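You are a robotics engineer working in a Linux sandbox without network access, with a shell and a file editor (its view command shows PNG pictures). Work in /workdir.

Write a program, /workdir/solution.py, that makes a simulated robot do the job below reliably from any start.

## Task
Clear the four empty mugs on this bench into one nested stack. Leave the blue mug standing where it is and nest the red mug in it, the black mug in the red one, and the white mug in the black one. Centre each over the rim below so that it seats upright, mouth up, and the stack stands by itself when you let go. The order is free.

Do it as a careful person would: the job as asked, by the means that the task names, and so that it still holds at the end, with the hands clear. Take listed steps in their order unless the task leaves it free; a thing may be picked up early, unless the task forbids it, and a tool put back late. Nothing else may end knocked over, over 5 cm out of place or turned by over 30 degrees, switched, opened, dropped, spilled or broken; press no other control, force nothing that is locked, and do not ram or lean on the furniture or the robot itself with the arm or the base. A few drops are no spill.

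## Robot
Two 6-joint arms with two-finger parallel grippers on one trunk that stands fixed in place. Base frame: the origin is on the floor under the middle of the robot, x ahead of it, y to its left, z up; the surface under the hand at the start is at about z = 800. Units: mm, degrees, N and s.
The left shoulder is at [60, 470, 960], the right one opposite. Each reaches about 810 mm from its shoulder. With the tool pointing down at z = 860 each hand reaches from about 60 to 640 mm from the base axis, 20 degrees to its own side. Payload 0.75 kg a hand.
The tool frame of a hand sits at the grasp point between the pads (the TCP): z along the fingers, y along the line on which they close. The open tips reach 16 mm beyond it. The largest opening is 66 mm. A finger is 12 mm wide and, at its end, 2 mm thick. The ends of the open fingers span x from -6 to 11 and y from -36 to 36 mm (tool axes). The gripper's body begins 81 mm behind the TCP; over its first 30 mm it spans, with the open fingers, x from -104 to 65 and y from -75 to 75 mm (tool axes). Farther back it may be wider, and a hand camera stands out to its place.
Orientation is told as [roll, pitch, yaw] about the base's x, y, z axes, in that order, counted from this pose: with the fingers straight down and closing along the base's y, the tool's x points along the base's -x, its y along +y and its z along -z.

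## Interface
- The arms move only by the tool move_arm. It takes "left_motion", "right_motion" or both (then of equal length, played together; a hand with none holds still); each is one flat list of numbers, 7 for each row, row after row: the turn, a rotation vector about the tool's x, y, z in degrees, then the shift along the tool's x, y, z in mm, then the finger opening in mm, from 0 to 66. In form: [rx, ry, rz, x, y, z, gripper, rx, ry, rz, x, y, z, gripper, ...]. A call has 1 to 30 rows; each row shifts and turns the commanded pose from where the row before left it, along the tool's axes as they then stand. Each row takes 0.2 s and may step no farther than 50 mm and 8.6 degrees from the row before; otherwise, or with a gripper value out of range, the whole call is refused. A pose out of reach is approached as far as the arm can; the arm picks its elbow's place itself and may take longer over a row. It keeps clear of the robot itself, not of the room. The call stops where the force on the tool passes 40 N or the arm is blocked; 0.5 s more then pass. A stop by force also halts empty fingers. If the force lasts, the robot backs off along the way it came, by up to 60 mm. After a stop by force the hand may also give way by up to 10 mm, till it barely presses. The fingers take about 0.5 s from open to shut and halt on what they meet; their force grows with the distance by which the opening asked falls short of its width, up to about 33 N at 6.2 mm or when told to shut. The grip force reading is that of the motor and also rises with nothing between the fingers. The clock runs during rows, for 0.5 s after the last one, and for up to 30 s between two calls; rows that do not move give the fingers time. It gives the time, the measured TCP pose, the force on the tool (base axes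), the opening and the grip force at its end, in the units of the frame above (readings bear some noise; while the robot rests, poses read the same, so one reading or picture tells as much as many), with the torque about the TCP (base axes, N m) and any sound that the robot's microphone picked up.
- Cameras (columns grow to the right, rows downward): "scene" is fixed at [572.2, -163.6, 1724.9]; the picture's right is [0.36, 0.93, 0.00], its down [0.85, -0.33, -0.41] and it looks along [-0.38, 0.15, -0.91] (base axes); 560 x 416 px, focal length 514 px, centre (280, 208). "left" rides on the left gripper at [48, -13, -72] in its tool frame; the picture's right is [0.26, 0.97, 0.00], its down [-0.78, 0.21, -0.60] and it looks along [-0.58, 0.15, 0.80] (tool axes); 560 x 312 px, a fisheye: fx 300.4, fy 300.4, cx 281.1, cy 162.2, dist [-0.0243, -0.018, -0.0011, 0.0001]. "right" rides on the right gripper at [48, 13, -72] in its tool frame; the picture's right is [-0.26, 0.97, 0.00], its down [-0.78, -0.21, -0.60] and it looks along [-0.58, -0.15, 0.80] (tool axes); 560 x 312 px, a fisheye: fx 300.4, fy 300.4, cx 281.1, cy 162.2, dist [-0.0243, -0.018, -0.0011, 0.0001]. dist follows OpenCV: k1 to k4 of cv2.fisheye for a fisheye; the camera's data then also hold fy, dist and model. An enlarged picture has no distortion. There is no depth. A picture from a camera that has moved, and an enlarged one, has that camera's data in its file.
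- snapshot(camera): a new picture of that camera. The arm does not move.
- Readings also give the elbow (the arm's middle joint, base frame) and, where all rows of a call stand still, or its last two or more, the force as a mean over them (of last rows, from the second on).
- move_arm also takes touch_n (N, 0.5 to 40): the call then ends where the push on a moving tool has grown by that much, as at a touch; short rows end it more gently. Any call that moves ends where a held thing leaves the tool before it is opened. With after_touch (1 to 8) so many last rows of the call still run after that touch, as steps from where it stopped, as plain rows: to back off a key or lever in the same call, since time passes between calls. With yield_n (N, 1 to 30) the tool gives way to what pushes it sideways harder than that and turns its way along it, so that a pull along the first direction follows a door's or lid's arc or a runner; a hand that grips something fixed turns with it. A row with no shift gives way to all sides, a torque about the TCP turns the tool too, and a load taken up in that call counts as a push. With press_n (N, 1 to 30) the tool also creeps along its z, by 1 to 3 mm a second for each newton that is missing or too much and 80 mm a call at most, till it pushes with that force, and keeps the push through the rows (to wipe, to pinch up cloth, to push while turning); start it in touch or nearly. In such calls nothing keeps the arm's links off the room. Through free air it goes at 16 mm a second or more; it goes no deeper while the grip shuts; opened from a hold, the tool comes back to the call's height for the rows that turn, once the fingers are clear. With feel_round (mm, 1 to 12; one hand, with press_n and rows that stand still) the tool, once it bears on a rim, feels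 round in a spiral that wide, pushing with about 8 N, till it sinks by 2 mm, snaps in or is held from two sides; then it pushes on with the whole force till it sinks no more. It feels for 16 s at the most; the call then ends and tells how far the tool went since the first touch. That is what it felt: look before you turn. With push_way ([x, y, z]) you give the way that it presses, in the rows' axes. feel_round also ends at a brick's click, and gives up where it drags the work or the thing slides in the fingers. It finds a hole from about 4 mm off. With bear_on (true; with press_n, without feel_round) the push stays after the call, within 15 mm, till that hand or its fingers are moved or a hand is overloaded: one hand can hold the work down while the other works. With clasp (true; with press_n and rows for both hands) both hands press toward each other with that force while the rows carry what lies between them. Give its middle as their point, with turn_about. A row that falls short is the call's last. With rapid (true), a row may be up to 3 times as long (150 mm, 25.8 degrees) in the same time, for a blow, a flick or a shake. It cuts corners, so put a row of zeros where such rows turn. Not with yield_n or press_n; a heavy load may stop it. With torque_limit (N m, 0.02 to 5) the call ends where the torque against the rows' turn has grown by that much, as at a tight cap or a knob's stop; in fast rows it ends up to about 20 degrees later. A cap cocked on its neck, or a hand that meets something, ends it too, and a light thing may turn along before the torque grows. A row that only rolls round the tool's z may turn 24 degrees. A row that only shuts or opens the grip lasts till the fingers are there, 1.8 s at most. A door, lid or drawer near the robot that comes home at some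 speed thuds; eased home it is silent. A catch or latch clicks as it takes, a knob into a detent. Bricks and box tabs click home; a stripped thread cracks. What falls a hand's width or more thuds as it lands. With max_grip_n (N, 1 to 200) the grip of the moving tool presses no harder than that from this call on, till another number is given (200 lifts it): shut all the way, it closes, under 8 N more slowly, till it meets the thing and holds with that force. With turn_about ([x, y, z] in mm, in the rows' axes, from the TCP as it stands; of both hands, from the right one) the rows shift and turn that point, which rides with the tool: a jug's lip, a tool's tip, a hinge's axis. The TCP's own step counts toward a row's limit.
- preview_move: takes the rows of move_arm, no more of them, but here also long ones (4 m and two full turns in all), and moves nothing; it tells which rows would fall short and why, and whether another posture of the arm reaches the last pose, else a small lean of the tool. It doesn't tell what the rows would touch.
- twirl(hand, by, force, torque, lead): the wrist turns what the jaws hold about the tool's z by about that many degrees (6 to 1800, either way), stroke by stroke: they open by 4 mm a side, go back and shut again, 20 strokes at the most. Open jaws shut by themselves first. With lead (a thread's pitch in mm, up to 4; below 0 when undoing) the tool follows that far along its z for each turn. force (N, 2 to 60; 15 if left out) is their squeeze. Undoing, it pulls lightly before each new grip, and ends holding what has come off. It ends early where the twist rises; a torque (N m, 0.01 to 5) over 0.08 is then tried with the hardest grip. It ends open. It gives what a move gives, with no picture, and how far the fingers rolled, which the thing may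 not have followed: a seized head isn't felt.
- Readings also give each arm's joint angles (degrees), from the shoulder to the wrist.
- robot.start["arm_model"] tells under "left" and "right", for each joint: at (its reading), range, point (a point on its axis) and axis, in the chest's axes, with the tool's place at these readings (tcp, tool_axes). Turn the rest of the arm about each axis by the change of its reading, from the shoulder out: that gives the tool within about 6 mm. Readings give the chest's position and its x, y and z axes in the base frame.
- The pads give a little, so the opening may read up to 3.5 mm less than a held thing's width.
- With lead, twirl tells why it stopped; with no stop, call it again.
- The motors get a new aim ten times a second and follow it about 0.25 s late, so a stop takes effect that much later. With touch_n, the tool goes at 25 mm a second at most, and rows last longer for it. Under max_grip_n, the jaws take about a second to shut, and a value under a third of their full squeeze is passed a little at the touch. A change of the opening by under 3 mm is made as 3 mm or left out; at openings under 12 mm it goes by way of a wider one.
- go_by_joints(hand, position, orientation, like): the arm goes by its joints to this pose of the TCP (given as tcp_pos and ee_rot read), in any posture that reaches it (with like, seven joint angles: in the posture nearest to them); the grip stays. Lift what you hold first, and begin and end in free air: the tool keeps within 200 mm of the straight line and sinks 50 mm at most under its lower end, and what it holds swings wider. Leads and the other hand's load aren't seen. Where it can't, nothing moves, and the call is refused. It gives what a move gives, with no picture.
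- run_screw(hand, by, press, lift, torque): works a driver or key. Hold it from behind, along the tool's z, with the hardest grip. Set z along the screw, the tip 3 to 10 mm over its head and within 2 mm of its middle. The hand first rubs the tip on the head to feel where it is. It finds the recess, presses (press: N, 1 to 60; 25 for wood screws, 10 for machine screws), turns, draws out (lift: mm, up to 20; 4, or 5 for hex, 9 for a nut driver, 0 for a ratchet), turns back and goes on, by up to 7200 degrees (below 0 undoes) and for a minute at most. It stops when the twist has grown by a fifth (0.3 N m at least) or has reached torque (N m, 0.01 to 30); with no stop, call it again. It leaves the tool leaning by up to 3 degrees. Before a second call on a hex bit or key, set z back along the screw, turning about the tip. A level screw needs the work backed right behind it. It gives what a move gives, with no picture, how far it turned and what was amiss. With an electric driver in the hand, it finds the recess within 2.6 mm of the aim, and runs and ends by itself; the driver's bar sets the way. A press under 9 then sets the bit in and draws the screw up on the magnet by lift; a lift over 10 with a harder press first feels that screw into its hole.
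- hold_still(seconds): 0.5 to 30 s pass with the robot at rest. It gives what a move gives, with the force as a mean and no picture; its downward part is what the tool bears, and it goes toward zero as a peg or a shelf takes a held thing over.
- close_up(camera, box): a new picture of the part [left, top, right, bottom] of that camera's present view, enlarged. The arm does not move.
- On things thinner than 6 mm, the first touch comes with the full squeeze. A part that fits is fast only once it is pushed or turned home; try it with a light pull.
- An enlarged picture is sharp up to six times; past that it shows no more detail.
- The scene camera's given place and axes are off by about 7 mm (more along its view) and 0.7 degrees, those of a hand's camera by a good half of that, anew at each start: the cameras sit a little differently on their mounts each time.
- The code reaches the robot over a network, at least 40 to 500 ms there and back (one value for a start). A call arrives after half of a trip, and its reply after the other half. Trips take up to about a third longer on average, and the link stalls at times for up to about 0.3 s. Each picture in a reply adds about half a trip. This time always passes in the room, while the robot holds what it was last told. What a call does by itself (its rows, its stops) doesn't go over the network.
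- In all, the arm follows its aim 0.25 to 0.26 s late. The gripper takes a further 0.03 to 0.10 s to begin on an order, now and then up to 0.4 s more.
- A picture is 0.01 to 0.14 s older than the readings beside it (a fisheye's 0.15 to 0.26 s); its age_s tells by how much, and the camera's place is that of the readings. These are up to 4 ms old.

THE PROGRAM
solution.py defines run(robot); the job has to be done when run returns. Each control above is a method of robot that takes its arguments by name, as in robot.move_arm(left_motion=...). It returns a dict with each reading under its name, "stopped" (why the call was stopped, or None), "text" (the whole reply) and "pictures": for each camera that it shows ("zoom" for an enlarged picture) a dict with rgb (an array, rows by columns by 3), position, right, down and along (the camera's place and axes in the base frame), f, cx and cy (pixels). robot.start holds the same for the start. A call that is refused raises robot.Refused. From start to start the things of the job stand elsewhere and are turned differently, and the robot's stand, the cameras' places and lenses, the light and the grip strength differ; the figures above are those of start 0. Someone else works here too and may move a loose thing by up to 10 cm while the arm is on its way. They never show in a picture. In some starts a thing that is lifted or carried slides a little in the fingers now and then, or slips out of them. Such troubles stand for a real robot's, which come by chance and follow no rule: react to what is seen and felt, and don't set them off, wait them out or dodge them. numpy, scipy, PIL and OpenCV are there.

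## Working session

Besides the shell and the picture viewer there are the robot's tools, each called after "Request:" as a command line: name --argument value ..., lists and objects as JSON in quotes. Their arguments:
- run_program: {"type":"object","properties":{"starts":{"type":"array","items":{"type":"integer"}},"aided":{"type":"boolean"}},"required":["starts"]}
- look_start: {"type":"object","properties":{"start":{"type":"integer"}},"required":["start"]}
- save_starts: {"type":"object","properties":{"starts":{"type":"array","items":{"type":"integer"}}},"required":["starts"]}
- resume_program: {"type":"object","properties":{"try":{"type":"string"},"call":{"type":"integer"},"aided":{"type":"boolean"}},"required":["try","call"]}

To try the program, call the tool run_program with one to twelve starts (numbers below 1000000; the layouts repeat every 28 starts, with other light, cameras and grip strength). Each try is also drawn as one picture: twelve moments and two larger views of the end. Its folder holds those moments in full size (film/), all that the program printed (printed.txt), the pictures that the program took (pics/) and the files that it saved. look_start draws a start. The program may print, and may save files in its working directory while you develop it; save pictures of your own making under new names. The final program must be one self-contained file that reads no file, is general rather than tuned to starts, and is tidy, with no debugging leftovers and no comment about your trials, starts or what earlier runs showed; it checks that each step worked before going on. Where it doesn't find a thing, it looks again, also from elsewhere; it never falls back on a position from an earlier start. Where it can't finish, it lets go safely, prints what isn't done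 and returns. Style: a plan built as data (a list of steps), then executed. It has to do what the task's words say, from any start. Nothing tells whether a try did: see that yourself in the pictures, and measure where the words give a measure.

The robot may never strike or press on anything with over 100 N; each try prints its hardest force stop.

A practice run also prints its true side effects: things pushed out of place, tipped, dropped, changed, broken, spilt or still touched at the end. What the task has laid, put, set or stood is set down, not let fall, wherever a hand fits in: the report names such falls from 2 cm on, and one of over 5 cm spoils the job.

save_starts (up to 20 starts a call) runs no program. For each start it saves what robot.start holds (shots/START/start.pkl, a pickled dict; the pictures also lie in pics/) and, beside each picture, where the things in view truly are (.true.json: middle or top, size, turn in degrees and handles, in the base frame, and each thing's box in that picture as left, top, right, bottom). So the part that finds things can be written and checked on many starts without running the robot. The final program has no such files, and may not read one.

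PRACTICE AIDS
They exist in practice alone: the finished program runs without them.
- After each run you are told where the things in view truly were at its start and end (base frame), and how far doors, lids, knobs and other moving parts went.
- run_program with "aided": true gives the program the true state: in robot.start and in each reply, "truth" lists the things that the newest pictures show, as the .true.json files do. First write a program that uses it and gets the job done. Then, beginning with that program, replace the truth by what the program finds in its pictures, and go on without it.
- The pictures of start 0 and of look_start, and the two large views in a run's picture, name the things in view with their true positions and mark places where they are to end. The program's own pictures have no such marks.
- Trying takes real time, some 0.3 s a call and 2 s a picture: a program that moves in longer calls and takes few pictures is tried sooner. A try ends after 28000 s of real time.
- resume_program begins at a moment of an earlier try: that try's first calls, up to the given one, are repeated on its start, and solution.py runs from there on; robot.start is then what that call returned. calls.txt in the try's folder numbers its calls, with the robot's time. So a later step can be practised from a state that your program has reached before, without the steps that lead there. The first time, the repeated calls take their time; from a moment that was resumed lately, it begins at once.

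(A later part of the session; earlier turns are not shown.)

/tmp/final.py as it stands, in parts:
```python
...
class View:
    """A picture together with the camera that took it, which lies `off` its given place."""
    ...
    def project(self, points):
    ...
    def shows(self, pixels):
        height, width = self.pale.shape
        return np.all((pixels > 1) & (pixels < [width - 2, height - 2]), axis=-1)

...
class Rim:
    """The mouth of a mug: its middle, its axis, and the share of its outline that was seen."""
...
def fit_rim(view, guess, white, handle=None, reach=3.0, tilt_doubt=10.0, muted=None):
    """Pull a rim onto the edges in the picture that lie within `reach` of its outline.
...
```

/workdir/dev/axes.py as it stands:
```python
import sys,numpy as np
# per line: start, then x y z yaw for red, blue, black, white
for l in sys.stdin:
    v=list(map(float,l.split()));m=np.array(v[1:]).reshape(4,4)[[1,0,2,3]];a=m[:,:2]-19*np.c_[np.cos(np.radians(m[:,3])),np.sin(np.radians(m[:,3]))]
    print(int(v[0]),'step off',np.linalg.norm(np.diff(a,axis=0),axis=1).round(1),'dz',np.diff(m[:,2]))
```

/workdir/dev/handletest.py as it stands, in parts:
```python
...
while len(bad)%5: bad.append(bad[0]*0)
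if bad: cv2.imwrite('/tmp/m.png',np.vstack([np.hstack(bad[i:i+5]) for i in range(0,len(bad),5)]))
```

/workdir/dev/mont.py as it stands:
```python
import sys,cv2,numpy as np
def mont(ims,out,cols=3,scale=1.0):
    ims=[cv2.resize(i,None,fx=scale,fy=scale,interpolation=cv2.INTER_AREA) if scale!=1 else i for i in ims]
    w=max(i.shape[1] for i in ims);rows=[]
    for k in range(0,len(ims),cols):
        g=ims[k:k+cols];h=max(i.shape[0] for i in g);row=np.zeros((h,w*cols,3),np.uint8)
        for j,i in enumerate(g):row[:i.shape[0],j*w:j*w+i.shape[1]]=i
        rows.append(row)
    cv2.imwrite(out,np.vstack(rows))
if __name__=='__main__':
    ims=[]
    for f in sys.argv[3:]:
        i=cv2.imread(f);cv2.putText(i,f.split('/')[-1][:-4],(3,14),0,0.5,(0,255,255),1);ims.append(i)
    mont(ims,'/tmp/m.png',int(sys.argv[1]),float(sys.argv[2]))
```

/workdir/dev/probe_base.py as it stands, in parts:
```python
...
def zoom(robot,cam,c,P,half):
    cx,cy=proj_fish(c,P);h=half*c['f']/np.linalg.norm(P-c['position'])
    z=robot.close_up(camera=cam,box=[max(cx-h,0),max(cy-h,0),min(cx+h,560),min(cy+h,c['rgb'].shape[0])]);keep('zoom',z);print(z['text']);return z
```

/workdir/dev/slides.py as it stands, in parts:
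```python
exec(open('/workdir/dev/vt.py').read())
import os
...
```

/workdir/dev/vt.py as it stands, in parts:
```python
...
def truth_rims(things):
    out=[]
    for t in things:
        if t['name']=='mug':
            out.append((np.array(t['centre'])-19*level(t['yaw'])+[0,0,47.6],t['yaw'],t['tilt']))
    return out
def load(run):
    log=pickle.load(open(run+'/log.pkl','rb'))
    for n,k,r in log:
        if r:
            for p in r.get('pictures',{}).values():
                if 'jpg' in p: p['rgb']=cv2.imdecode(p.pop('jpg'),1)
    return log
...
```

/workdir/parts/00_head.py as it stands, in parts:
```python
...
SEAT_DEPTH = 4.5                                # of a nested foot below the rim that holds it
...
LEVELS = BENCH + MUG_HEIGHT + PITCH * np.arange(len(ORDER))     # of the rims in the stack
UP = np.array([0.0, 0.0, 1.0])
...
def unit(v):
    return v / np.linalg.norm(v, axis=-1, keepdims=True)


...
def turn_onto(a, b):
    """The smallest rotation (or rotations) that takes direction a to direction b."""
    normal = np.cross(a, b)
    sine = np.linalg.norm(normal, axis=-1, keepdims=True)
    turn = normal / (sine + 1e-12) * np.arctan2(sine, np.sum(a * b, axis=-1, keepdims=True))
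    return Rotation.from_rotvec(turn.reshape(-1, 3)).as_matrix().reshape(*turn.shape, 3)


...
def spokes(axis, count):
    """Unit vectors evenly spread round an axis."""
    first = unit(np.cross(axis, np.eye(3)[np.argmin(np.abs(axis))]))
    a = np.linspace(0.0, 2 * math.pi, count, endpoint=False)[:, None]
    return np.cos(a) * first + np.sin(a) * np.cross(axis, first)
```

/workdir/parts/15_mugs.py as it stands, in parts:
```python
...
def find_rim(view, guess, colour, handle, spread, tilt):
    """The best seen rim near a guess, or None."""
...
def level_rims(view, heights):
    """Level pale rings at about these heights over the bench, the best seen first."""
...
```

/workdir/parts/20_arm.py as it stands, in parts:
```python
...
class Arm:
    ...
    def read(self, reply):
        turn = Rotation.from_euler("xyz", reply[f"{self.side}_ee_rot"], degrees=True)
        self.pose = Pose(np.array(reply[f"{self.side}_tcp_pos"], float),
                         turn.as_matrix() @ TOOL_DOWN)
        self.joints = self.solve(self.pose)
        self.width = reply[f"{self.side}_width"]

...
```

Request:
run_program --starts '[224,225,226,227,228,229,230,231,232,233,234,235]'

```text
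start 224: the program ran to its end; ended at 275 s after 169 calls; force stops 0; side effects: none; picture: runs/041_start224/film.png
truly, at the start (base frame, mm): mug middle [371.0, 93.0, 847.0], turned 118.0 degrees; mug middle [321.0, -98.0, 847.0], turned -125.0 degrees; mug middle [473.0, -83.0, 847.0], turned 122.0 degrees; mug middle [302.0, -249.0, 847.0], turned 161.0 degrees; rehearsal cassette middle [557.0, -250.0, 805.0], turned -89.0 degrees; old drive middle [607.0, -410.0, 873.0], turned -90.0 degrees; blue second plug middle [552.0, 108.0, 807.0], turned 0.0 degrees; blank cassette middle [647.0, -260.0, 805.0], turned -86.0 degrees; blue patch lead middle [590.0, -37.0, 804.0]; backup drive middle [677.0, -410.0, 873.0], turned -90.0 degrees; red foam windscreen middle [552.0, -525.0, 835.0]; session bench purple drawer middle [406.0, -80.0, 678.0], slid to 0.0 (shut 0.0, open 340.0); blue first plug middle [627.0, 118.0, 807.0], turned 0.0 degrees
truly, at the end (base frame, mm): mug middle [313.0, -81.0, 938.0], turned 173.0 degrees; mug middle [321.0, -98.0, 847.0], turned -126.0 degrees; mug middle [328.0, -63.0, 1031.0], turned 95.0 degrees; mug middle [327.0, -64.0, 1121.0], turned 94.0 degrees; red foam windscreen middle [552.0, -525.0, 835.0]; green preamp end plug middle [537.0, 502.0, 810.0], turned 0.0 degrees; old drive middle [607.0, -410.0, 873.0], turned -90.0 degrees
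truly, parts that move: session bench purple drawer slides from 0 (shut) to 340 (open) mm: 0 at the start, 0 to 0 on the way, 0 at the end; session bench black drawer slides from 0 (shut) to 340 (open) mm: 0 at the start, 0 to 0 on the way, 0 at the end; lead tester test button slides from 0 (shut) to 3 (open) mm: -0 at the start, -0 to -0 on the way, -0 at the end; lead tester power switch turns from 0 (shut) to 50 (open) degrees: -0 at the start, -0 to -0 on the way, -0 at the end; session bench grey drawer slides from 0 (shut) to 340 (open) mm: 0 at the start, 0 to 0 on the way, 0 at the end
The four mugs stand in one stack.

start 225: the program ran to its end; ended at 329 s after 195 calls; force stops 0; side effects: none; picture: runs/041_start225/film.png
truly, at the start (base frame, mm): mug middle [375.0, 177.0, 847.0], turned -125.0 degrees; mug middle [352.0, -11.0, 847.0], turned -79.0 degrees; mug middle [506.0, 57.0, 847.0], turned -89.0 degrees; mug middle [374.0, -148.0, 847.0], turned 10.0 degrees; blue second plug middle [602.0, 208.0, 807.0], turned 0.0 degrees; blue first plug middle [677.0, 218.0, 807.0], turned 0.0 degrees; rehearsal cassette middle [607.0, -150.0, 805.0], turned -89.0 degrees; blue patch lead middle [640.0, 63.0, 804.0]; session bench purple drawer middle [456.0, 20.0, 678.0], slid to 0.0 (shut 0.0, open 340.0); microphone lead middle [639.0, 431.0, 805.0]
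truly, at the end (base frame, mm): mug middle [359.0, -8.0, 939.0], turned -56.0 degrees; mug middle [352.0, -11.0, 847.0], turned -79.0 degrees; mug middle [351.0, -12.0, 1030.0], turned -83.0 degrees; mug middle [366.0, -2.0, 1121.0], turned -25.0 degrees
truly, parts that move: session bench purple drawer slides from 0 (shut) to 340 (open) mm: 0 at the start, 0 to 0 on the way, 0 at the end; session bench black drawer slides from 0 (shut) to 340 (open) mm: 0 at the start, 0 to 0 on the way, 0 at the end; lead tester test button slides from 0 (shut) to 3 (open) mm: -0 at the start, -0 to -0 on the way, -0 at the end; session bench grey drawer slides from 0 (shut) to 340 (open) mm: 0 at the start, 0 to 0 on the way, 0 at the end
The four mugs stand in one stack.

start 226: the program ran to its end; ended at 611 s after 377 calls; force stops 0; side effects: none; picture: runs/041_start226/film.png
truly, at the start (base frame, mm): mug middle [359.0, 204.0, 847.0], turned -30.0 degrees; mug middle [379.0, 30.0, 847.0], turned 17.0 degrees; mug middle [523.0, 24.0, 847.0], turned 92.0 degrees; mug middle [453.0, -200.0, 847.0], turned 26.0 degrees; rehearsal cassette middle [607.0, -150.0, 805.0], turned -89.0 degrees
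truly, at the end (base frame, mm): mug middle [356.0, 5.0, 938.0], turned -104.0 degrees; mug middle [378.0, 28.0, 847.0], turned 15.0 degrees; mug middle [360.0, 34.0, 1032.0], turned 73.0 degrees; mug middle [358.0, 28.0, 1122.0], turned 71.0 degrees
truly, parts that move: session bench purple drawer slides from 0 (shut) to 340 (open) mm: 0 at the start, 0 to 0 on the way, 0 at the end; session bench black drawer slides from 0 (shut) to 340 (open) mm: 0 at the start, 0 to 0 on the way, 0 at the end; lead tester power switch turns from 0 (shut) to 50 (open) degrees: -0 at the start, -0 to -0 on the way, -0 at the end; lead tester test button slides from 0 (shut) to 3 (open) mm: -0 at the start, -0 to -0 on the way, -0 at the end; session bench grey drawer slides from 0 (shut) to 340 (open) mm: 0 at the start, 0 to 0 on the way, 0 at the end; television remote mute button slides from 0 (shut) to 3 (open) mm: -0 at the start, -0 to -0 on the way, -0 at the end
Setback: the black mug has come to lean.
The four mugs stand in one stack.

start 227: the program ran to its end; ended at 270 s after 161 calls; force stops 0; side effects: none; picture: runs/041_start227/film.png
truly, at the start (base frame, mm): mug middle [333.0, 103.0, 847.0], turned -163.0 degrees; mug middle [312.0, -75.0, 847.0], turned -177.0 degrees; mug middle [491.0, -49.0, 847.0], turned -77.0 degrees; mug middle [301.0, -258.0, 847.0], turned -23.0 degrees; rehearsal cassette middle [557.0, -200.0, 805.0], turned -89.0 degrees; blue second plug middle [552.0, 158.0, 807.0], turned 0.0 degrees
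truly, at the end (base frame, mm): mug middle [326.0, -92.0, 939.0], turned -104.0 degrees; mug middle [312.0, -75.0, 847.0], turned -177.0 degrees; mug middle [325.0, -92.0, 1030.0], turned -100.0 degrees; mug middle [316.0, -87.0, 1122.0], turned -137.0 degrees; red foam windscreen middle [552.0, -475.0, 835.0]; green preamp end plug middle [537.0, 552.0, 810.0], turned 0.0 degrees
truly, parts that move: session bench purple drawer slides from 0 (shut) to 340 (open) mm: 0 at the start, 0 to 0 on the way, 0 at the end; lead tester test button slides from 0 (shut) to 3 (open) mm: -0 at the start, -0 to -0 on the way, -0 at the end; television remote mute button slides from 0 (shut) to 3 (open) mm: -0 at the start, -0 to -0 on the way, -0 at the end; session bench grey drawer slides from 0 (shut) to 340 (open) mm: 0 at the start, 0 to 0 on the way, 0 at the end
The four mugs stand in one stack.

start 228: the program ran to its end; ended at 413 s after 234 calls; force stops 0; side effects: none; picture: runs/041_start228/film.png
truly, at the start (base frame, mm): mug middle [305.0, 267.0, 847.0], turned 90.0 degrees; mug middle [324.0, 69.0, 847.0], turned -16.0 degrees; mug middle [469.0, 55.0, 847.0], turned 69.0 degrees; mug middle [379.0, -178.0, 847.0], turned 105.0 degrees; blue second plug middle [552.0, 208.0, 807.0], turned 0.0 degrees; blue first plug middle [627.0, 218.0, 807.0], turned 0.0 degrees; rehearsal cassette middle [557.0, -150.0, 805.0], turned -89.0 degrees; blue patch lead middle [590.0, 63.0, 804.0]; microphone lead middle [589.0, 431.0, 805.0]; session bench purple drawer middle [406.0, 20.0, 678.0], slid to 0.0 (shut 0.0, open 340.0); red second plug middle [682.0, 208.0, 807.0], turned 0.0 degrees
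truly, at the end (base frame, mm): mug middle [289.0, 71.0, 938.0], turned -171.0 degrees; mug middle [324.0, 69.0, 847.0], turned -16.0 degrees; mug middle [299.0, 92.0, 1030.0], turned 104.0 degrees; mug middle [317.0, 66.0, 1121.0], turned -40.0 degrees; red foam windscreen middle [552.0, -425.0, 835.0]
truly, parts that move: session bench purple drawer slides from 0 (shut) to 340 (open) mm: 0 at the start, 0 to 0 on the way, 0 at the end; session bench black drawer slides from 0 (shut) to 340 (open) mm: 0 at the start, 0 to 0 on the way, 0 at the end; lead tester test button slides from 0 (shut) to 3 (open) mm: -0 at the start, -0 to -0 on the way, -0 at the end; lead tester power switch turns from 0 (shut) to 50 (open) degrees: -0 at the start, -0 to -0 on the way, -0 at the end; cassette record key slides from 0 (shut) to 3 (open) mm: -0 at the start, -0 to -0 on the way, -0 at the end; session bench grey drawer slides from 0 (shut) to 340 (open) mm: 0 at the start, 0 to 0 on the way, 0 at the end
The four mugs stand in one stack.

start 229: the program ran to its end; ended at 263 s after 156 calls; force stops 0; side effects: none; picture: runs/041_start229/film.png
truly, at the start (base frame, mm): mug middle [345.0, 146.0, 847.0], turned -144.0 degrees; mug middle [339.0, 4.0, 847.0], turned -11.0 degrees; mug middle [512.0, -29.0, 847.0], turned -81.0 degrees; mug middle [365.0, -180.0, 847.0], turned -54.0 degrees; session bench purple drawer middle [456.0, -80.0, 678.0], slid to 0.0 (shut 0.0, open 340.0); blue second plug middle [602.0, 108.0, 807.0], turned 0.0 degrees
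truly, at the end (base frame, mm): mug middle [325.0, -11.0, 939.0], turned -79.0 degrees; mug middle [339.0, 4.0, 847.0], turned -11.0 degrees; mug middle [321.0, -12.0, 1030.0], turned -92.0 degrees; mug middle [325.0, -12.0, 1122.0], turned -82.0 degrees
truly, parts that move: session bench purple drawer slides from 0 (shut) to 340 (open) mm: 0 at the start, 0 to 0 on the way, 0 at the end; session bench black drawer slides from 0 (shut) to 340 (open) mm: 0 at the start, 0 to 0 on the way, 0 at the end; lead tester test button slides from 0 (shut) to 3 (open) mm: -0 at the start, -0 to -0 on the way, -0 at the end
The four mugs stand in one stack.

start 230: the program ran to its end; ended at 300 s after 177 calls; force stops 0; side effects: none; picture: runs/041_start230/film.png
truly, at the start (base frame, mm): mug middle [285.0, 95.0, 847.0], turned 127.0 degrees; mug middle [329.0, -134.0, 847.0], turned 130.0 degrees; mug middle [478.0, -48.0, 847.0], turned 121.0 degrees; mug middle [422.0, -362.0, 847.0], turned 60.0 degrees; blue second plug middle [552.0, 108.0, 807.0], turned 0.0 degrees; blue patch lead middle [590.0, -37.0, 804.0]; session bench purple drawer middle [406.0, -80.0, 678.0], slid to 0.0 (shut 0.0, open 340.0); blue first plug middle [627.0, 118.0, 807.0], turned 0.0 degrees; rehearsal cassette middle [557.0, -250.0, 805.0], turned -89.0 degrees
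truly, at the end (base frame, mm): mug middle [325.0, -139.0, 938.0], turned 152.0 degrees; mug middle [329.0, -134.0, 847.0], turned 130.0 degrees; mug middle [331.0, -127.0, 1029.0], turned 117.0 degrees; mug middle [322.0, -132.0, 1121.0], turned 153.0 degrees; red foam windscreen middle [552.0, -525.0, 835.0]
truly, parts that move: session bench purple drawer slides from 0 (shut) to 340 (open) mm: 0 at the start, 0 to 0 on the way, 0 at the end; lead tester test button slides from 0 (shut) to 3 (open) mm: -0 at the start, -0 to -0 on the way, -0 at the end; lead tester power switch turns from 0 (shut) to 50 (open) degrees: -0 at the start, -0 to -0 on the way, -0 at the end; session bench grey drawer slides from 0 (shut) to 340 (open) mm: 0 at the start, 0 to 0 on the way, 0 at the end; television remote mute button slides from 0 (shut) to 3 (open) mm: -0 at the start, -0 to -0 on the way, -0 at the end
The four mugs stand in one stack.

start 231: the program ran to its end; ended at 374 s after 240 calls; force stops 0; side effects: none; picture: runs/041_start231/film.png
truly, at the start (base frame, mm): mug middle [360.0, 303.0, 847.0], turned -42.0 degrees; mug middle [330.0, 65.0, 847.0], turned 153.0 degrees; mug middle [474.0, 67.0, 847.0], turned -74.0 degrees; mug middle [436.0, -154.0, 847.0], turned -91.0 degrees; blue second plug middle [552.0, 208.0, 807.0], turned 0.0 degrees; rehearsal cassette middle [557.0, -150.0, 805.0], turned -89.0 degrees; session bench purple drawer middle [406.0, 20.0, 678.0], slid to 0.0 (shut 0.0, open 340.0); blue patch lead middle [590.0, 63.0, 804.0]; blue first plug middle [627.0, 218.0, 807.0], turned 0.0 degrees
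truly, at the end (base frame, mm): mug middle [335.0, 43.0, 939.0], turned -128.0 degrees; mug middle [330.0, 65.0, 847.0], turned 153.0 degrees; mug middle [353.0, 40.0, 1030.0], turned -64.0 degrees; mug middle [349.0, 36.0, 1121.0], turned -83.0 degrees; red foam windscreen middle [552.0, -425.0, 835.0]
truly, parts that move: session bench purple drawer slides from 0 (shut) to 340 (open) mm: 0 at the start, 0 to 0 on the way, 0 at the end; television remote mute button slides from 0 (shut) to 3 (open) mm: -0 at the start, -0 to -0 on the way, -0 at the end; session bench black drawer slides from 0 (shut) to 340 (open) mm: 0 at the start, 0 to 0 on the way, 0 at the end; lead tester test button slides from 0 (shut) to 3 (open) mm: -0 at the start, -0 to -0 on the way, -0 at the end; cassette record key slides from 0 (shut) to 3 (open) mm: -0 at the start, -0 to -0 on the way, -0 at the end; lead tester power switch turns from 0 (shut) to 50 (open) degrees: -0 at the start, -0 to -0 on the way, -0 at the end
Setback: the left arm was stopped (stopped in row 7 (left hand): the held thing left the tool; the commanded pose is now the measured one).
The four mugs stand in one stack.

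start 232: the program ran to its end; ended at 298 s after 171 calls; force stops 0; side effects: none; picture: runs/041_start232/film.png
truly, at the start (base frame, mm): mug middle [302.0, 229.0, 847.0], turned -179.0 degrees; mug middle [389.0, -38.0, 847.0], turned 39.0 degrees; mug middle [391.0, 127.0, 847.0], turned 3.0 degrees; mug middle [303.0, -264.0, 847.0], turned -46.0 degrees; blue second plug middle [552.0, 208.0, 807.0], turned 0.0 degrees; blue first plug middle [627.0, 218.0, 807.0], turned 0.0 degrees; rehearsal cassette middle [557.0, -150.0, 805.0], turned -89.0 degrees; blue patch lead middle [590.0, 63.0, 804.0]; microphone lead middle [589.0, 431.0, 805.0]; session bench purple drawer middle [406.0, 20.0, 678.0], slid to 0.0 (shut 0.0, open 340.0); red second plug middle [682.0, 208.0, 807.0], turned 0.0 degrees
truly, at the end (base frame, mm): mug middle [361.0, -61.0, 939.0], turned -140.0 degrees; mug middle [389.0, -38.0, 847.0], turned 39.0 degrees; mug middle [381.0, -32.0, 1031.0], turned 72.0 degrees; mug middle [358.0, -58.0, 1121.0], turned -154.0 degrees; red foam windscreen middle [552.0, -425.0, 835.0]; green preamp end plug middle [537.0, 602.0, 810.0], turned 0.0 degrees
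truly, parts that move: session bench purple drawer slides from 0 (shut) to 340 (open) mm: 0 at the start, 0 to 0 on the way, 0 at the end; session bench black drawer slides from 0 (shut) to 340 (open) mm: 0 at the start, 0 to 0 on the way, 0 at the end; lead tester test button slides from 0 (shut) to 3 (open) mm: -0 at the start, -0 to -0 on the way, -0 at the end; session bench grey drawer slides from 0 (shut) to 340 (open) mm: 0 at the start, 0 to 0 on the way, 0 at the end
Setback: the left arm was stopped (stopped in row 3 (left hand): the held thing left the tool; the commanded pose is now the measured one).
The four mugs stand in one stack.

start 233: the program ran to its end; ended at 387 s after 185 calls; force stops 0; side effects: none; picture: runs/041_start233/film.png
truly, at the start (base frame, mm): mug middle [319.0, 175.0, 847.0], turned 106.0 degrees; mug middle [304.0, -69.0, 847.0], turned 25.0 degrees; mug middle [462.0, -35.0, 847.0], turned 90.0 degrees; mug middle [410.0, -372.0, 847.0], turned -45.0 degrees; blue second plug middle [552.0, 158.0, 807.0], turned 0.0 degrees; rehearsal cassette middle [557.0, -200.0, 805.0], turned -89.0 degrees; blue patch lead middle [590.0, 13.0, 804.0]; old drive middle [607.0, -360.0, 873.0], turned -90.0 degrees; session bench purple drawer middle [406.0, -30.0, 678.0], slid to 0.0 (shut 0.0, open 340.0)
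truly, at the end (base frame, mm): mug middle [270.0, -77.0, 939.0], turned 180.0 degrees; mug middle [304.0, -70.0, 847.0], turned 26.0 degrees; mug middle [285.0, -60.0, 1030.0], turned 97.0 degrees; mug middle [294.0, -61.0, 1121.0], turned 72.0 degrees; red foam windscreen middle [552.0, -475.0, 835.0]
truly, parts that move: session bench purple drawer slides from 0 (shut) to 340 (open) mm: 0 at the start, 0 to 0 on the way, 0 at the end; session bench black drawer slides from 0 (shut) to 340 (open) mm: 0 at the start, 0 to 0 on the way, 0 at the end; lead tester power switch turns from 0 (shut) to 50 (open) degrees: -0 at the start, -0 to -0 on the way, -0 at the end; session bench grey drawer slides from 0 (shut) to 340 (open) mm: 0 at the start, 0 to 0 on the way, 0 at the end; television remote mute button slides from 0 (shut) to 3 (open) mm: -0 at the start, -0 to -0 on the way, -0 at the end; television remote source button slides from 0 (shut) to 3 (open) mm: -0 at the start, -0 to -0 on the way, -0 at the end; television remote power button slides from 0 (shut) to 3 (open) mm: -0 at the start, -0 to -0 on the way, -0 at the end
The four mugs stand in one stack.

start 234: the program ran to its end; ended at 331 s after 196 calls; force stops 0; side effects: none; picture: runs/041_start234/film.png
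truly, at the start (base frame, mm): mug middle [418.0, 175.0, 847.0], turned -56.0 degrees; mug middle [286.0, 98.0, 847.0], turned -77.0 degrees; mug middle [463.0, 25.0, 847.0], turned -103.0 degrees; mug middle [377.0, -126.0, 847.0], turned 125.0 degrees; blue second plug middle [552.0, 208.0, 807.0], turned 0.0 degrees; rehearsal cassette middle [557.0, -150.0, 805.0], turned -89.0 degrees; blue patch lead middle [590.0, 63.0, 804.0]; session bench purple drawer middle [406.0, 20.0, 678.0], slid to 0.0 (shut 0.0, open 340.0); blue first plug middle [627.0, 218.0, 807.0], turned 0.0 degrees
truly, at the end (base frame, mm): mug middle [282.0, 97.0, 939.0], turned -92.0 degrees; mug middle [286.0, 97.0, 847.0], turned -76.0 degrees; mug middle [273.0, 100.0, 1030.0], turned -122.0 degrees; mug middle [274.0, 98.0, 1121.0], turned -116.0 degrees; red foam windscreen middle [552.0, -425.0, 835.0]; green preamp end plug middle [537.0, 602.0, 810.0], turned 0.0 degrees
truly, parts that move: session bench purple drawer slides from 0 (shut) to 340 (open) mm: 0 at the start, 0 to 0 on the way, 0 at the end; session bench black drawer slides from 0 (shut) to 340 (open) mm: 0 at the start, 0 to 0 on the way, 0 at the end; green microphone end plug release tab turns from 0 (shut) to 9 (open) degrees: -0 at the start, -0 to -0 on the way, -0 at the end; lead tester test button slides from 0 (shut) to 3 (open) mm: -0 at the start, -0 to -0 on the way, -0 at the end; lead tester power switch turns from 0 (shut) to 50 (open) degrees: -0 at the start, -0 to -0 on the way, -0 at the end
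The four mugs stand in one stack.

start 235: the program ran to its end; ended at 284 s after 168 calls; force stops 0; side effects: none; picture: runs/041_start235/film.png
truly, at the start (base frame, mm): mug middle [410.0, 331.0, 847.0], turned 152.0 degrees; mug middle [409.0, -57.0, 847.0], turned -81.0 degrees; mug middle [507.0, 114.0, 847.0], turned 47.0 degrees; mug middle [478.0, -309.0, 847.0], turned -92.0 degrees; blue second plug middle [602.0, 208.0, 807.0], turned 0.0 degrees; rehearsal cassette middle [607.0, -150.0, 805.0], turned -89.0 degrees
truly, at the end (base frame, mm): mug middle [391.0, -49.0, 939.0], turned -146.0 degrees; mug middle [409.0, -57.0, 847.0], turned -81.0 degrees; mug middle [420.0, -28.0, 1030.0], turned 44.0 degrees; mug middle [424.0, -38.0, 1122.0], turned 12.0 degrees
truly, parts that move: session bench black drawer slides from 0 (shut) to 340 (open) mm: 0 at the start, 0 to 0 on the way, 0 at the end; session bench purple drawer slides from 0 (shut) to 340 (open) mm: 0 at the start, 0 to 0 on the way, 0 at the end; lead tester test button slides from 0 (shut) to 3 (open) mm: -0 at the start, -0 to -0 on the way, -0 at the end; cassette record key slides from 0 (shut) to 3 (open) mm: -0 at the start, -0 to -0 on the way, -0 at the end; lead tester power switch turns from 0 (shut) to 50 (open) degrees: -0 at the start, -0 to -0 on the way, -0 at the end; television remote mute button slides from 0 (shut) to 3 (open) mm: -0 at the start, -0 to -0 on the way, -0 at the end
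The four mugs stand in one stack.
```

```bash
cd /workdir; python3 dev/axes.py <<'E'
224 313 -81 938 173 321 -98 847 -126 328 -63 1031 95 327 -64 1121 94
225 359 -8 939 -56 352 -11 847 -79 351 -12 1030 -83 366 -2 1121 -25
226 356 5 938 -104 378 28 847 15 360 34 1032 73 358 28 1122 71
227 326 -92 939 -104 312 -75 847 -177 325 -92 1030 -100 316 -87 1122 -137
228 289 71 938 -171 324 69 847 -16 299 92 1030 104 317 66 1121 -40
229 325 -11 939 -79 339 4 847 -11 321 -12 1030 -92 325 -12 1122 -82
230 325 -139 938 152 329 -134 847 130 331 -127 1029 117 322 -132 1121 153
231 335 43 939 -128 330 65 847 153 353 40 1030 -64 349 36 1121 -83
232 361 -61 939 -140 389 -38 847 39 381 -32 1031 72 358 -58 1121 -154
233 270 -77 939 180 304 -70 847 26 285 -60 1030 97 294 -61 1121 72
234 282 97 939 -92 286 97 847 -76 273 100 1030 -122 274 98 1121 -116
235 391 -49 939 -146 409 -57 847 -81 420 -28 1030 44 424 -38 1122 12
E
ls runs/041_start226/film; wc -l runs/041_start226/calls.txt
```

```text
224 step off [0.8 2.6 1.7] dz [91. 93. 90.]
225 step off [0.1 0.9 0.8] dz [92. 91. 91.]
226 step off [1.  9.8 6.4] dz [91. 94. 90.]
227 step off [0.6 2.3 1.8] dz [92. 91. 92.]
228 step off [2.  4.2 4.8] dz [91. 92. 91.]
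229 step off [1.  0.7 0.7] dz [92. 91. 92.]
230 step off [0.8 4.5 3.4] dz [91. 91. 92.]
231 step off [1.6 2.2 3. ] dz [92. 91. 91.]
232 step off [1.8 1.4 0.4] dz [92. 92. 90.]
233 step off [2.5 2.5 0.8] dz [92. 91. 91.]
234 step off [1.4 0.4 1.3] dz [92. 91. 91.]
235 step off [0.7 2.9 1.2] dz [92. 91. 92.]
00_0s.png
01_30s.png
02_61s.png
03_99s.png
04_130s.png
05_168s.png
06_208s.png
07_249s.png
08_325s.png
09_436s.png
10_517s.png
11_611s.png
377 runs/041_start226/calls.txt
```

View /workdir/runs/041_start226/film.png

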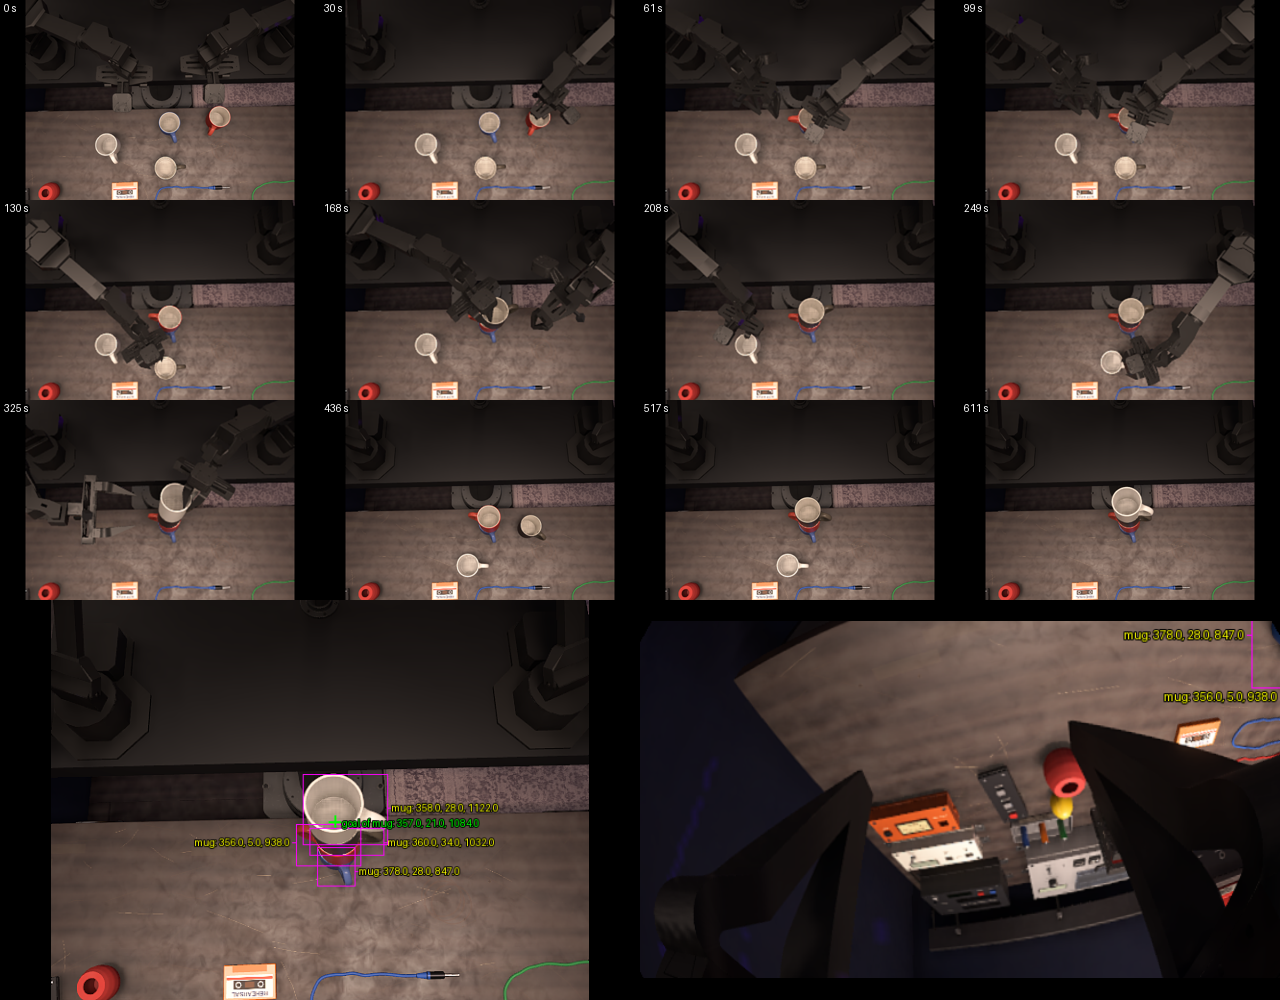

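```bash
cd /workdir; awk '{printf "%s:%s%s ", $1, substr($4,1,4), ($4=="snapshot"?"*":"")} END{print ""}' runs/041_start226/calls.txt | cut -c1-4200 | tail -c 2400; ls runs/041_start226/pics | grep png | grep -v zoom | tr '\n' ' '; cat runs/041_start226/pics/$(ls runs/041_start226/pics | grep zoom.json | tail -1)
```

```text
os 114:move 115:move 116:clos 117:move 118:move 119:move 120:snap* 121:clos 122:clos 123:clos 124:clos 125:clos 126:clos 127:clos 128:clos 129:clos 130:clos 131:clos 132:move 133:snap* 134:clos 135:move 136:snap* 137:clos 138:move 139:move 140:move 141:move 142:move 143:snap* 144:move 145:move 146:move 147:move 148:move 149:move 150:move 151:snap* 152:clos 153:clos 154:clos 155:clos 156:clos 157:clos 158:clos 159:clos 160:clos 161:clos 162:clos 163:move 164:snap* 165:clos 166:move 167:move 168:move 169:move 170:move 171:move 172:move 173:move 174:move 175:move 176:hold 177:snap* 178:clos 179:clos 180:clos 181:move 182:clos 183:clos 184:move 185:clos 186:move 187:clos 188:move 189:clos 190:move 191:clos 192:move 193:clos 194:move 195:clos 196:move 197:clos 198:move 199:clos 200:move 201:clos 202:move 203:move 204:move 205:clos 206:clos 207:move 208:clos 209:move 210:clos 211:move 212:clos 213:move 214:clos 215:move 216:clos 217:move 218:clos 219:move 220:move 221:move 222:clos 223:clos 224:move 225:move 226:move 227:snap* 228:move 229:move 230:move 231:move 232:move 233:move 234:move 235:move 236:snap* 237:clos 238:clos 239:clos 240:clos 241:clos 242:clos 243:move 244:snap* 245:clos 246:move 247:move 248:move 249:move 250:move 251:move 252:snap* 253:move 254:move 255:move 256:move 257:move 258:move 259:move 260:move 261:snap* 262:clos 263:clos 264:clos 265:clos 266:clos 267:clos 268:clos 269:clos 270:clos 271:clos 272:clos 273:clos 274:move 275:snap*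 276:clos 277:move 278:snap* 279:clos 280:move 281:move 282:move 283:move 284:move 285:move 286:move 287:hold 288:snap* 289:clos 290:clos 291:clos 292:move 293:move 294:clos 295:clos 296:move 297:clos 298:move 299:clos 300:move 301:clos 302:move 303:clos 304:move 305:clos 306:move 307:move 308:clos 309:move 310:move 311:move 312:snap* 313:clos 314:clos 315:clos 316:clos 317:clos 318:clos 319:clos 320:clos 321:clos 322:clos 323:clos 324:clos 325:clos 326:move 327:snap* 328:clos 329:move 330:snap* 331:clos 332:move 333:move 334:move 335:move 336:move 337:move 338:move 339:move 340:move 341:move 342:move 343:hold 344:snap* 345:clos 346:clos 347:clos 348:move 349:clos 350:clos 351:move 352:clos 353:move 354:clos 355:move 356:clos 357:move 358:clos 359:move 360:move 361:clos 362:move 363:move 364:move 365:snap* 366:clos 367:clos 368:clos 369:clos 370:clos 371:clos 372:clos 373:clos 374:clos 375:clos 376:clos 377:clos 
000_left.png 000_right.png 000_scene.png 004_scene.png 012_left.png 015_left.png 028_right.png 077_scene.png 094_right.png 097_right.png 100_right.png 118_left.png 142_scene.png 156_right.png 159_right.png 167_right.png 176_scene.png 190_left.png 204_right.png 258_left.png 268_scene.png 277_left.png 285_left.png 295_scene.png 309_left.png 312_left.png 323_right.png 349_scene.png 364_right.png 367_right.png 382_left.png 404_scene.png {"position": [509.0, -2.5, 1772.3], "right": [0.0085, 1.0, 0.0], "down": [0.9658, -0.0082, -0.2591], "along": [-0.2591, 0.0022, -0.9659], "f": 1429.0, "cx": 87.4, "cy": 136.1, "age_s": 0.088}
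```

```bash
cd /workdir; ls runs/041_start226/pics | grep zoom.png | sed 's/_zoom.png//' | tr '\n' ' '; python3 - <<'E'
exec(open('/workdir/dev/vt.py').read())
import os
def V(n):
    f=glob.glob('runs/041_start226/pics/%03d_*.png'%n)[0];p=json.load(open(f[:-3]+'json'));p['rgb']=cv2.imread(f)[:,:,::-1];return View(p)
have=sorted(int(os.path.basename(f).split('_')[0]) for f in glob.glob('runs/041_start226/pics/*zoom.png'))
ns=[n for n in have if 323<n<349 or 382<n<404]
ims=[]
for n in ns:
    im=np.ascontiguousarray(V(n).rgb[:,:,::-1].astype(np.uint8));k=230/max(im.shape[:2]);im=cv2.resize(im,None,fx=k,fy=k,interpolation=cv2.INTER_AREA)
    c=np.zeros((230,230,3),np.uint8);c[:im.shape[0],:im.shape[1]]=im[:230,:230];cv2.putText(c,str(n),(3,14),0,.5,(0,255,0));ims.append(c)
while len(ims)%6: ims.append(ims[0]*0)
cv2.imwrite('/tmp/m.png',np.vstack([np.hstack(ims[i:i+6]) for i in range(0,len(ims),6)]))
E
```

```text
005 006 007 008 009 013 016 029 030 031 034 035 037 040 042 044 047 049 055 056 059 061 063 066 068 072 078 079 080 081 082 083 084 085 086 087 088 090 091 095 098 101 119 120 121 123 124 127 129 131 133 137 143 144 145 146 147 148 149 150 151 152 153 157 160 177 178 179 180 181 182 183 184 185 186 187 191 205 206 207 210 211 213 215 217 219 221 223 226 228 230 234 235 238 240 242 244 246 248 253 254 269 270 271 272 273 274 278 296 297 298 299 300 301 302 303 304 305 306 307 310 313 324 325 326 330 331 333 335 337 339 341 344 350 351 352 353 354 355 356 357 358 359 360 361 362 365 368 383 384 385 387 388 391 393 395 397 400 405 406 407 408 409 410 411 412 413 414 415 416 
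```

View /tmp/m.png

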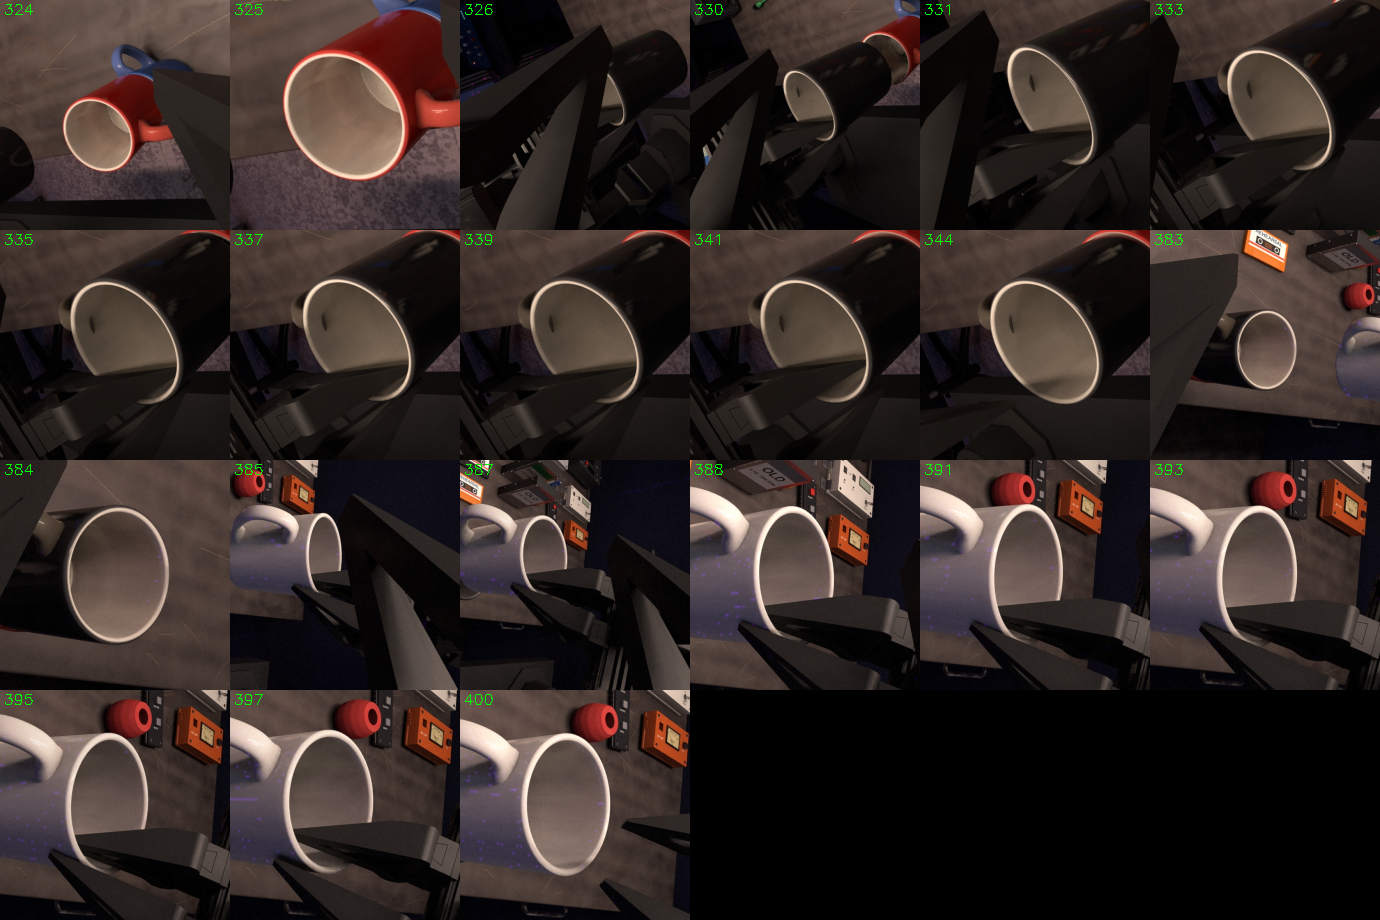

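```bash
cd /workdir; cat > /tmp/f.py <<'E'
exec(open('/workdir/dev/vt.py').read())
def V(n):
    f=glob.glob('runs/041_start226/pics/%03d_*.png'%n)[0];p=json.load(open(f[:-3]+'json'));p['rgb']=cv2.imread(f)[:,:,::-1];return View(p)
def guess(v,z):
    h,w=v.pale.shape;d=v.data;ray=unit(np.array([(w/2-d['cx'])/d['f'],(h/2-d['cy'])/d['f'],1])@v.axes)
    return v.eye+ray*(d['f']*124/max(h,w))
def series(b,bc,bh,ns,c,h):
    v=V(b);base=find_rim(v,Rim(guess(v,0),UP),bc,bh,25.,10.);U=turn_onto(base.axis,UP);print('base',b,base.centre,np.degrees(base.axis[:2]),round(base.seen,2))
    for n in ns:
        v=V(n);r=find_rim(v,Rim(guess(v,0),base.axis),c,h,25.,10.)
        if r is None: print(n,None);continue
        print(n,'off',U@(r.foot-base.centre+SEAT_DEPTH*base.axis),'tilt',np.degrees((U@r.axis)[:2]),round(r.seen,2))
series(120,'red',-104,[127,129,131,133,137],'black',73)
series(206,'black',73,[213,215,217,219,221,223,226,228],'white',70)
for b in (235,254): series(b,'black',73,[],'white',70)
series(325,'red',-104,[331,333,335,337,339,341,344],'black',73)
series(384,'black',73,[388,391,393,395,397,400],'white',71)
E
python3 /tmp/f.py
```

```text
base 120 [350.86  21.63 986.09] [0.91 0.62] 0.97
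127 off [-0.8  -1.96 22.  ] tilt [ 0.83 -0.28] 0.81
129 off [ 0.19 -2.78  7.36] tilt [ 0.6  -0.25] 0.82
131 off [ 0.55 -1.99  2.02] tilt [ 0.52 -0.43] 0.82
133 off [ 0.47 -2.77  0.68] tilt [-0.4   1.64] 0.83
137 off [ 0.6  -2.78  0.86] tilt [-0.52  2.15] 1.0
base 206 [ 363.25   29.28 1086.53] [-1.72 -0.25] 0.97
213 off [ 0.73 -2.63 21.27] tilt [ 2.02 -2.38] 0.83
215 off [0.39 1.49 7.89] tilt [ 1.66 -2.15] 0.82
217 off [ 0.54 -1.83  9.17] tilt [ 1.18 -1.65] 0.82
219 off [ 0.99 -2.04  8.05] tilt [ 1.6  -1.87] 0.81
221 off [0.23 0.17 7.02] tilt [ 1.78 -2.05] 0.81
223 off [1.06 0.7  2.5 ] tilt [ 1.45 -2.  ] 0.82
226 off [-0.83  3.1   1.87] tilt [-0.84  1.7 ] 0.85
228 off [-0.88  3.75  1.68] tilt [-0.86  1.55] 0.88
base 235 [ 360.52   29.3  1086.35] [-3.19  1.56] 0.97
base 254 [ 356.04   28.23 1086.43] [-5.08  1.71] 0.97
base 325 [347.6   27.95 993.51] [-1.75 -5.59] 0.98
331 off [ 4.86 -5.73 52.4 ] tilt [2.71 5.23] 0.85
333 off [-1.79 -3.14 27.19] tilt [ 1.32 -0.22] 0.84
335 off [ 2.31 -0.35 11.61] tilt [ 0.9  -0.87] 0.85
337 off [0.85 0.58 5.19] tilt [ 0.98 -0.54] 0.84
339 off [-0.45 -1.11  2.55] tilt [ 1.2  -0.15] 0.84
341 off [-1.04 -0.18  1.52] tilt [ 1.56 -0.1 ] 0.85
344 off [-1.12  0.06  1.31] tilt [ 1.59 -0.1 ] 0.98
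base 384 [ 349.58   14.39 1070.26] [ 0.58 -3.67] 0.98
388 off [ 8.34 11.03 33.79] tilt [0.69 3.1 ] 0.74
391 off [-1.74 -0.21 27.43] tilt [-0.59 -0.47] 0.76
393 off [-0.54 -0.96  7.04] tilt [-0.85 -0.68] 0.78
395 off [ 1.18 -1.36  3.53] tilt [-1.45 -0.34] 0.76
397 off [-0.64 -1.44  2.09] tilt [-0.15  2.52] 0.8
400 off [-0.63 -1.61  2.03] tilt [-0.21  2.6 ] 0.97
```

```bash
cd /workdir; cat >> /tmp/f.py <<'E'
print()
def scene(n,zs,k,c):
    v=V(n)
    rs=[r for r in level_rims(v,LEVELS[k]+np.array([-20,5,30.])) if np.linalg.norm(r.centre[:2]-[355,22])<50]
    out=[]
    for z in zs:
        try: w=V(z)
        except IndexError: continue
        if not w.shows(w.project(rs[0].centre+42*spokes(UP,8))).all(): continue
        r=fit_rim(w,rs[0],c=='white')
        if r.seen>.9: ray=r.centre-w.eye;out.append((w.eye+ray*(LEVELS[k]+ZOFF-w.eye[2])/ray[2],np.degrees(r.axis[:2]),r.centre[2]))
    print(n,c,out[0] if out else None)
ZOFF=0
scene(4,range(5,10),0,'blue');scene(77,range(78,92),1,'red');scene(142,range(143,154),2,'black');scene(176,range(177,188),2,'black');scene(268,range(269,275),2,'black');scene(295,range(296,308),1,'red');scene(349,range(350,363),2,'black');scene(404,range(405,417),3,'white')
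E
python3 /tmp/f.py | tail -8
```

```text
4 blue (array([359.58,  33.84, 895.  ]), array([ 1.89, -4.06]), np.float64(890.9815132832432))
77 red (array([357.12,  31.98, 985.5 ]), array([0.21, 2.32]), np.float64(981.1051265002653))
142 black (array([ 355.29,   33.13, 1076.  ]), array([-2.09,  3.41]), np.float64(1075.4544064703655))
176 black (array([ 355.26,   33.15, 1076.  ]), array([-2.06,  3.39]), np.float64(1075.393001062407))
268 black (array([ 348.22,   32.38, 1076.  ]), array([-5.18,  4.65]), np.float64(1074.858189434012))
295 red (array([355.36,  27.97, 985.5 ]), array([-0.82, -1.98]), np.float64(978.2785665320015))
349 black (array([ 352.44,   21.54, 1076.  ]), array([ 1.25, -2.74]), np.float64(1069.45201081321))
404 white (array([ 350.38,   16.63, 1166.5 ]), array([3.19, 0.67]), np.float64(1162.0743163421323))
```

```bash
cd /workdir; cat dev/tilts.py; python3 - <<'E'
exec(open('/workdir/dev/vt.py').read())
import os
L=pickle.load(open('runs/039_start104/log.pkl','rb'))
print([t for t in L[0][2]['truth'] if t['name']=='mug'][0])
for f in sorted(glob.glob('runs/03[0-9]_start*/dbg.txt')):
    if int(f[5:8]) in (31,33,40): continue
    out=[];T=open(f).read().split('\n');cur=None
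    for i,l in enumerate(T):
        if ' choose ' in l:
            z=float(l.split('goal')[1].replace('[',' ').replace(']',' ').split()[2]);cur=[ 'brkw'[int(np.argmin(abs(LEVELS-z)))] ];out.append(cur)
        if ' opened ' in l:
            s=T[i+1]
            if ' seat ' in s:
                t=np.array(s.split('tilt')[1].replace('[',' ').replace(']',' ').split()[:2],float);o=np.array(s.split('off')[1].replace('[',' ').replace(']',' ').split()[:2],float)
                cur.append('%.1f/%.0f'%(np.linalg.norm(t),np.linalg.norm(o)))
    if any(len(c)>2 for c in out): print(f[5:-8],' | '.join(' '.join(c) for c in out if len(c)>1))
E
```

```text
exec(open('/workdir/dev/vt.py').read())
import os,re
R=[]
for d in sorted(sum([glob.glob('runs/%s_start*'%a) for a in sys.argv[1:]],[])):
    log=pickle.load(open(d+'/log.pkl','rb'));T={}
    for n,k,r in log:
        for m in truth_rims((r or {}).get('truth') or []):
            s=(m[0][2]-895)/91
            if s>.5 and abs(m[0][2]-895-91.3*round(s))<3.5: T[round(s)]=m[2]
    S=[float(x) for x in re.findall(r'watch seen\S+ (\S+)',open(d+'/dbg.txt').read())]
    print(d[5:8],d[14:],[int(T.get(i,-1)) for i in (1,2,3)],S[:4],end=' | ')
{'name': 'mug', 'centre': [384.0, 92.0, 847.0], 'size': [116.0, 78.0, 95.0], 'yaw': -13.0, 'tilt': 0, 'foot_top_z': [800.0, 895.0], 'handles': [[437.0, 80.0, 855.0]]}
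030_start113 r 0.7/2 | k 3.6/5 0.2/1 | w 0.2/0
030_start115 r 3.8/2 1.8/2 | k 0.2/1
030_start117 r 0.7/2 | k 5.2/3 2.1/1 | w 0.4/1
032_start114 r 5.3/5 1.0/3 | k 1.3/2 | w 0.4/0
032_start115 r 3.3/3 5.6/4 1.5/1 | k 0.4/1 | w 0.4/0
032_start122 r 0.5/1 | k 5.4/6 1.1/1 | w 1.4/1
032_start123 r 0.6/0 | k 4.1/4 0.1/2 | w 10.9/33 3.5/4 1.6/4
034_start123 r 0.6/0 | k 4.0/5 0.1/2 | w 2.4/1
039_start104 r 5.2/4 0.4/1 | k 0.5/1 | w 1.1/2
039_start221 r 1.8/3 | k 1.2/1 | w 5.0/3 0.3/1
```

```bash
cd /workdir; python3 dev/tilts.py 028 030 032 034 | tr '|' '\n' | sed -E 's/\] \[.*/]/' | tr '\n' ';'; python3 - <<'E'
exec(open('/workdir/dev/vt.py').read())
import os
print()
# red in blue: offset of the middle from blue's axis against the true tilt
S=set()
for d in sorted(glob.glob('runs/0[23][0-9]_start*')):
    if not os.path.exists(d+'/log.pkl') or int(d[5:8])<22: continue
    for n,k,r in pickle.load(open(d+'/log.pkl','rb')):
        M=truth_rims((r or {}).get('truth') or [])
        for a in M:
            for b in M:
                if abs(a[0][2]-895)<1.5 and a[2]==0 and abs(b[0][2]-986.5)<3 and 3<=b[2]<12 and np.linalg.norm((a[0]-b[0])[:2])<15: S.add((b[2],round(float(np.linalg.norm((a[0]-b[0])[:2])))))
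print(sorted(S))
E
```

```text
028 101 [1, 1, 0]; 028 102 [2, 0, 0]; 028 103 [0, 0, 1]; 028 104 [1, 1, 3]; 028 105 [4, 0, 0]; 028 106 [1, 1, 2]; 028 107 [1, 0, 1]; 028 2 [2, 1, 1]; 030 108 [1, 0, 1]; 030 113 [4, 0, 2]; 030 114 [1, 1, -1]; 030 115 [2, 0, -1]; 030 116 [2, 2, 1]; 030 117 [1, 2, 1]; 030 118 [1, 0, 1]; 030 119 [1, 1, 2]; 032 114 [1, 3, 1]; 032 115 [1, 0, 0]; 032 120 [0, 1, 1]; 032 121 [2, 0, 1]; 032 122 [2, 1, 1]; 032 123 [2, 10, 2]; 034 123 [4, 2, 3]; 034 124 [1, 1, 2]; 034 125 [1, 2, 0]; 034 126 [1, 0, 3]; 034 127 [1, 2, 1]; 034 128 [0, 0, 1]; 034 129 [1, 1, 1]; 034 130 [1, 1, 1]; 
[(3, 0), (3, 1), (3, 2), (4, 1), (4, 2), (5, 0), (5, 1), (5, 2), (5, 3), (6, 1), (6, 2), (7, 1), (7, 2), (8, 1), (9, 4), (10, 2), (11, 1)]
```

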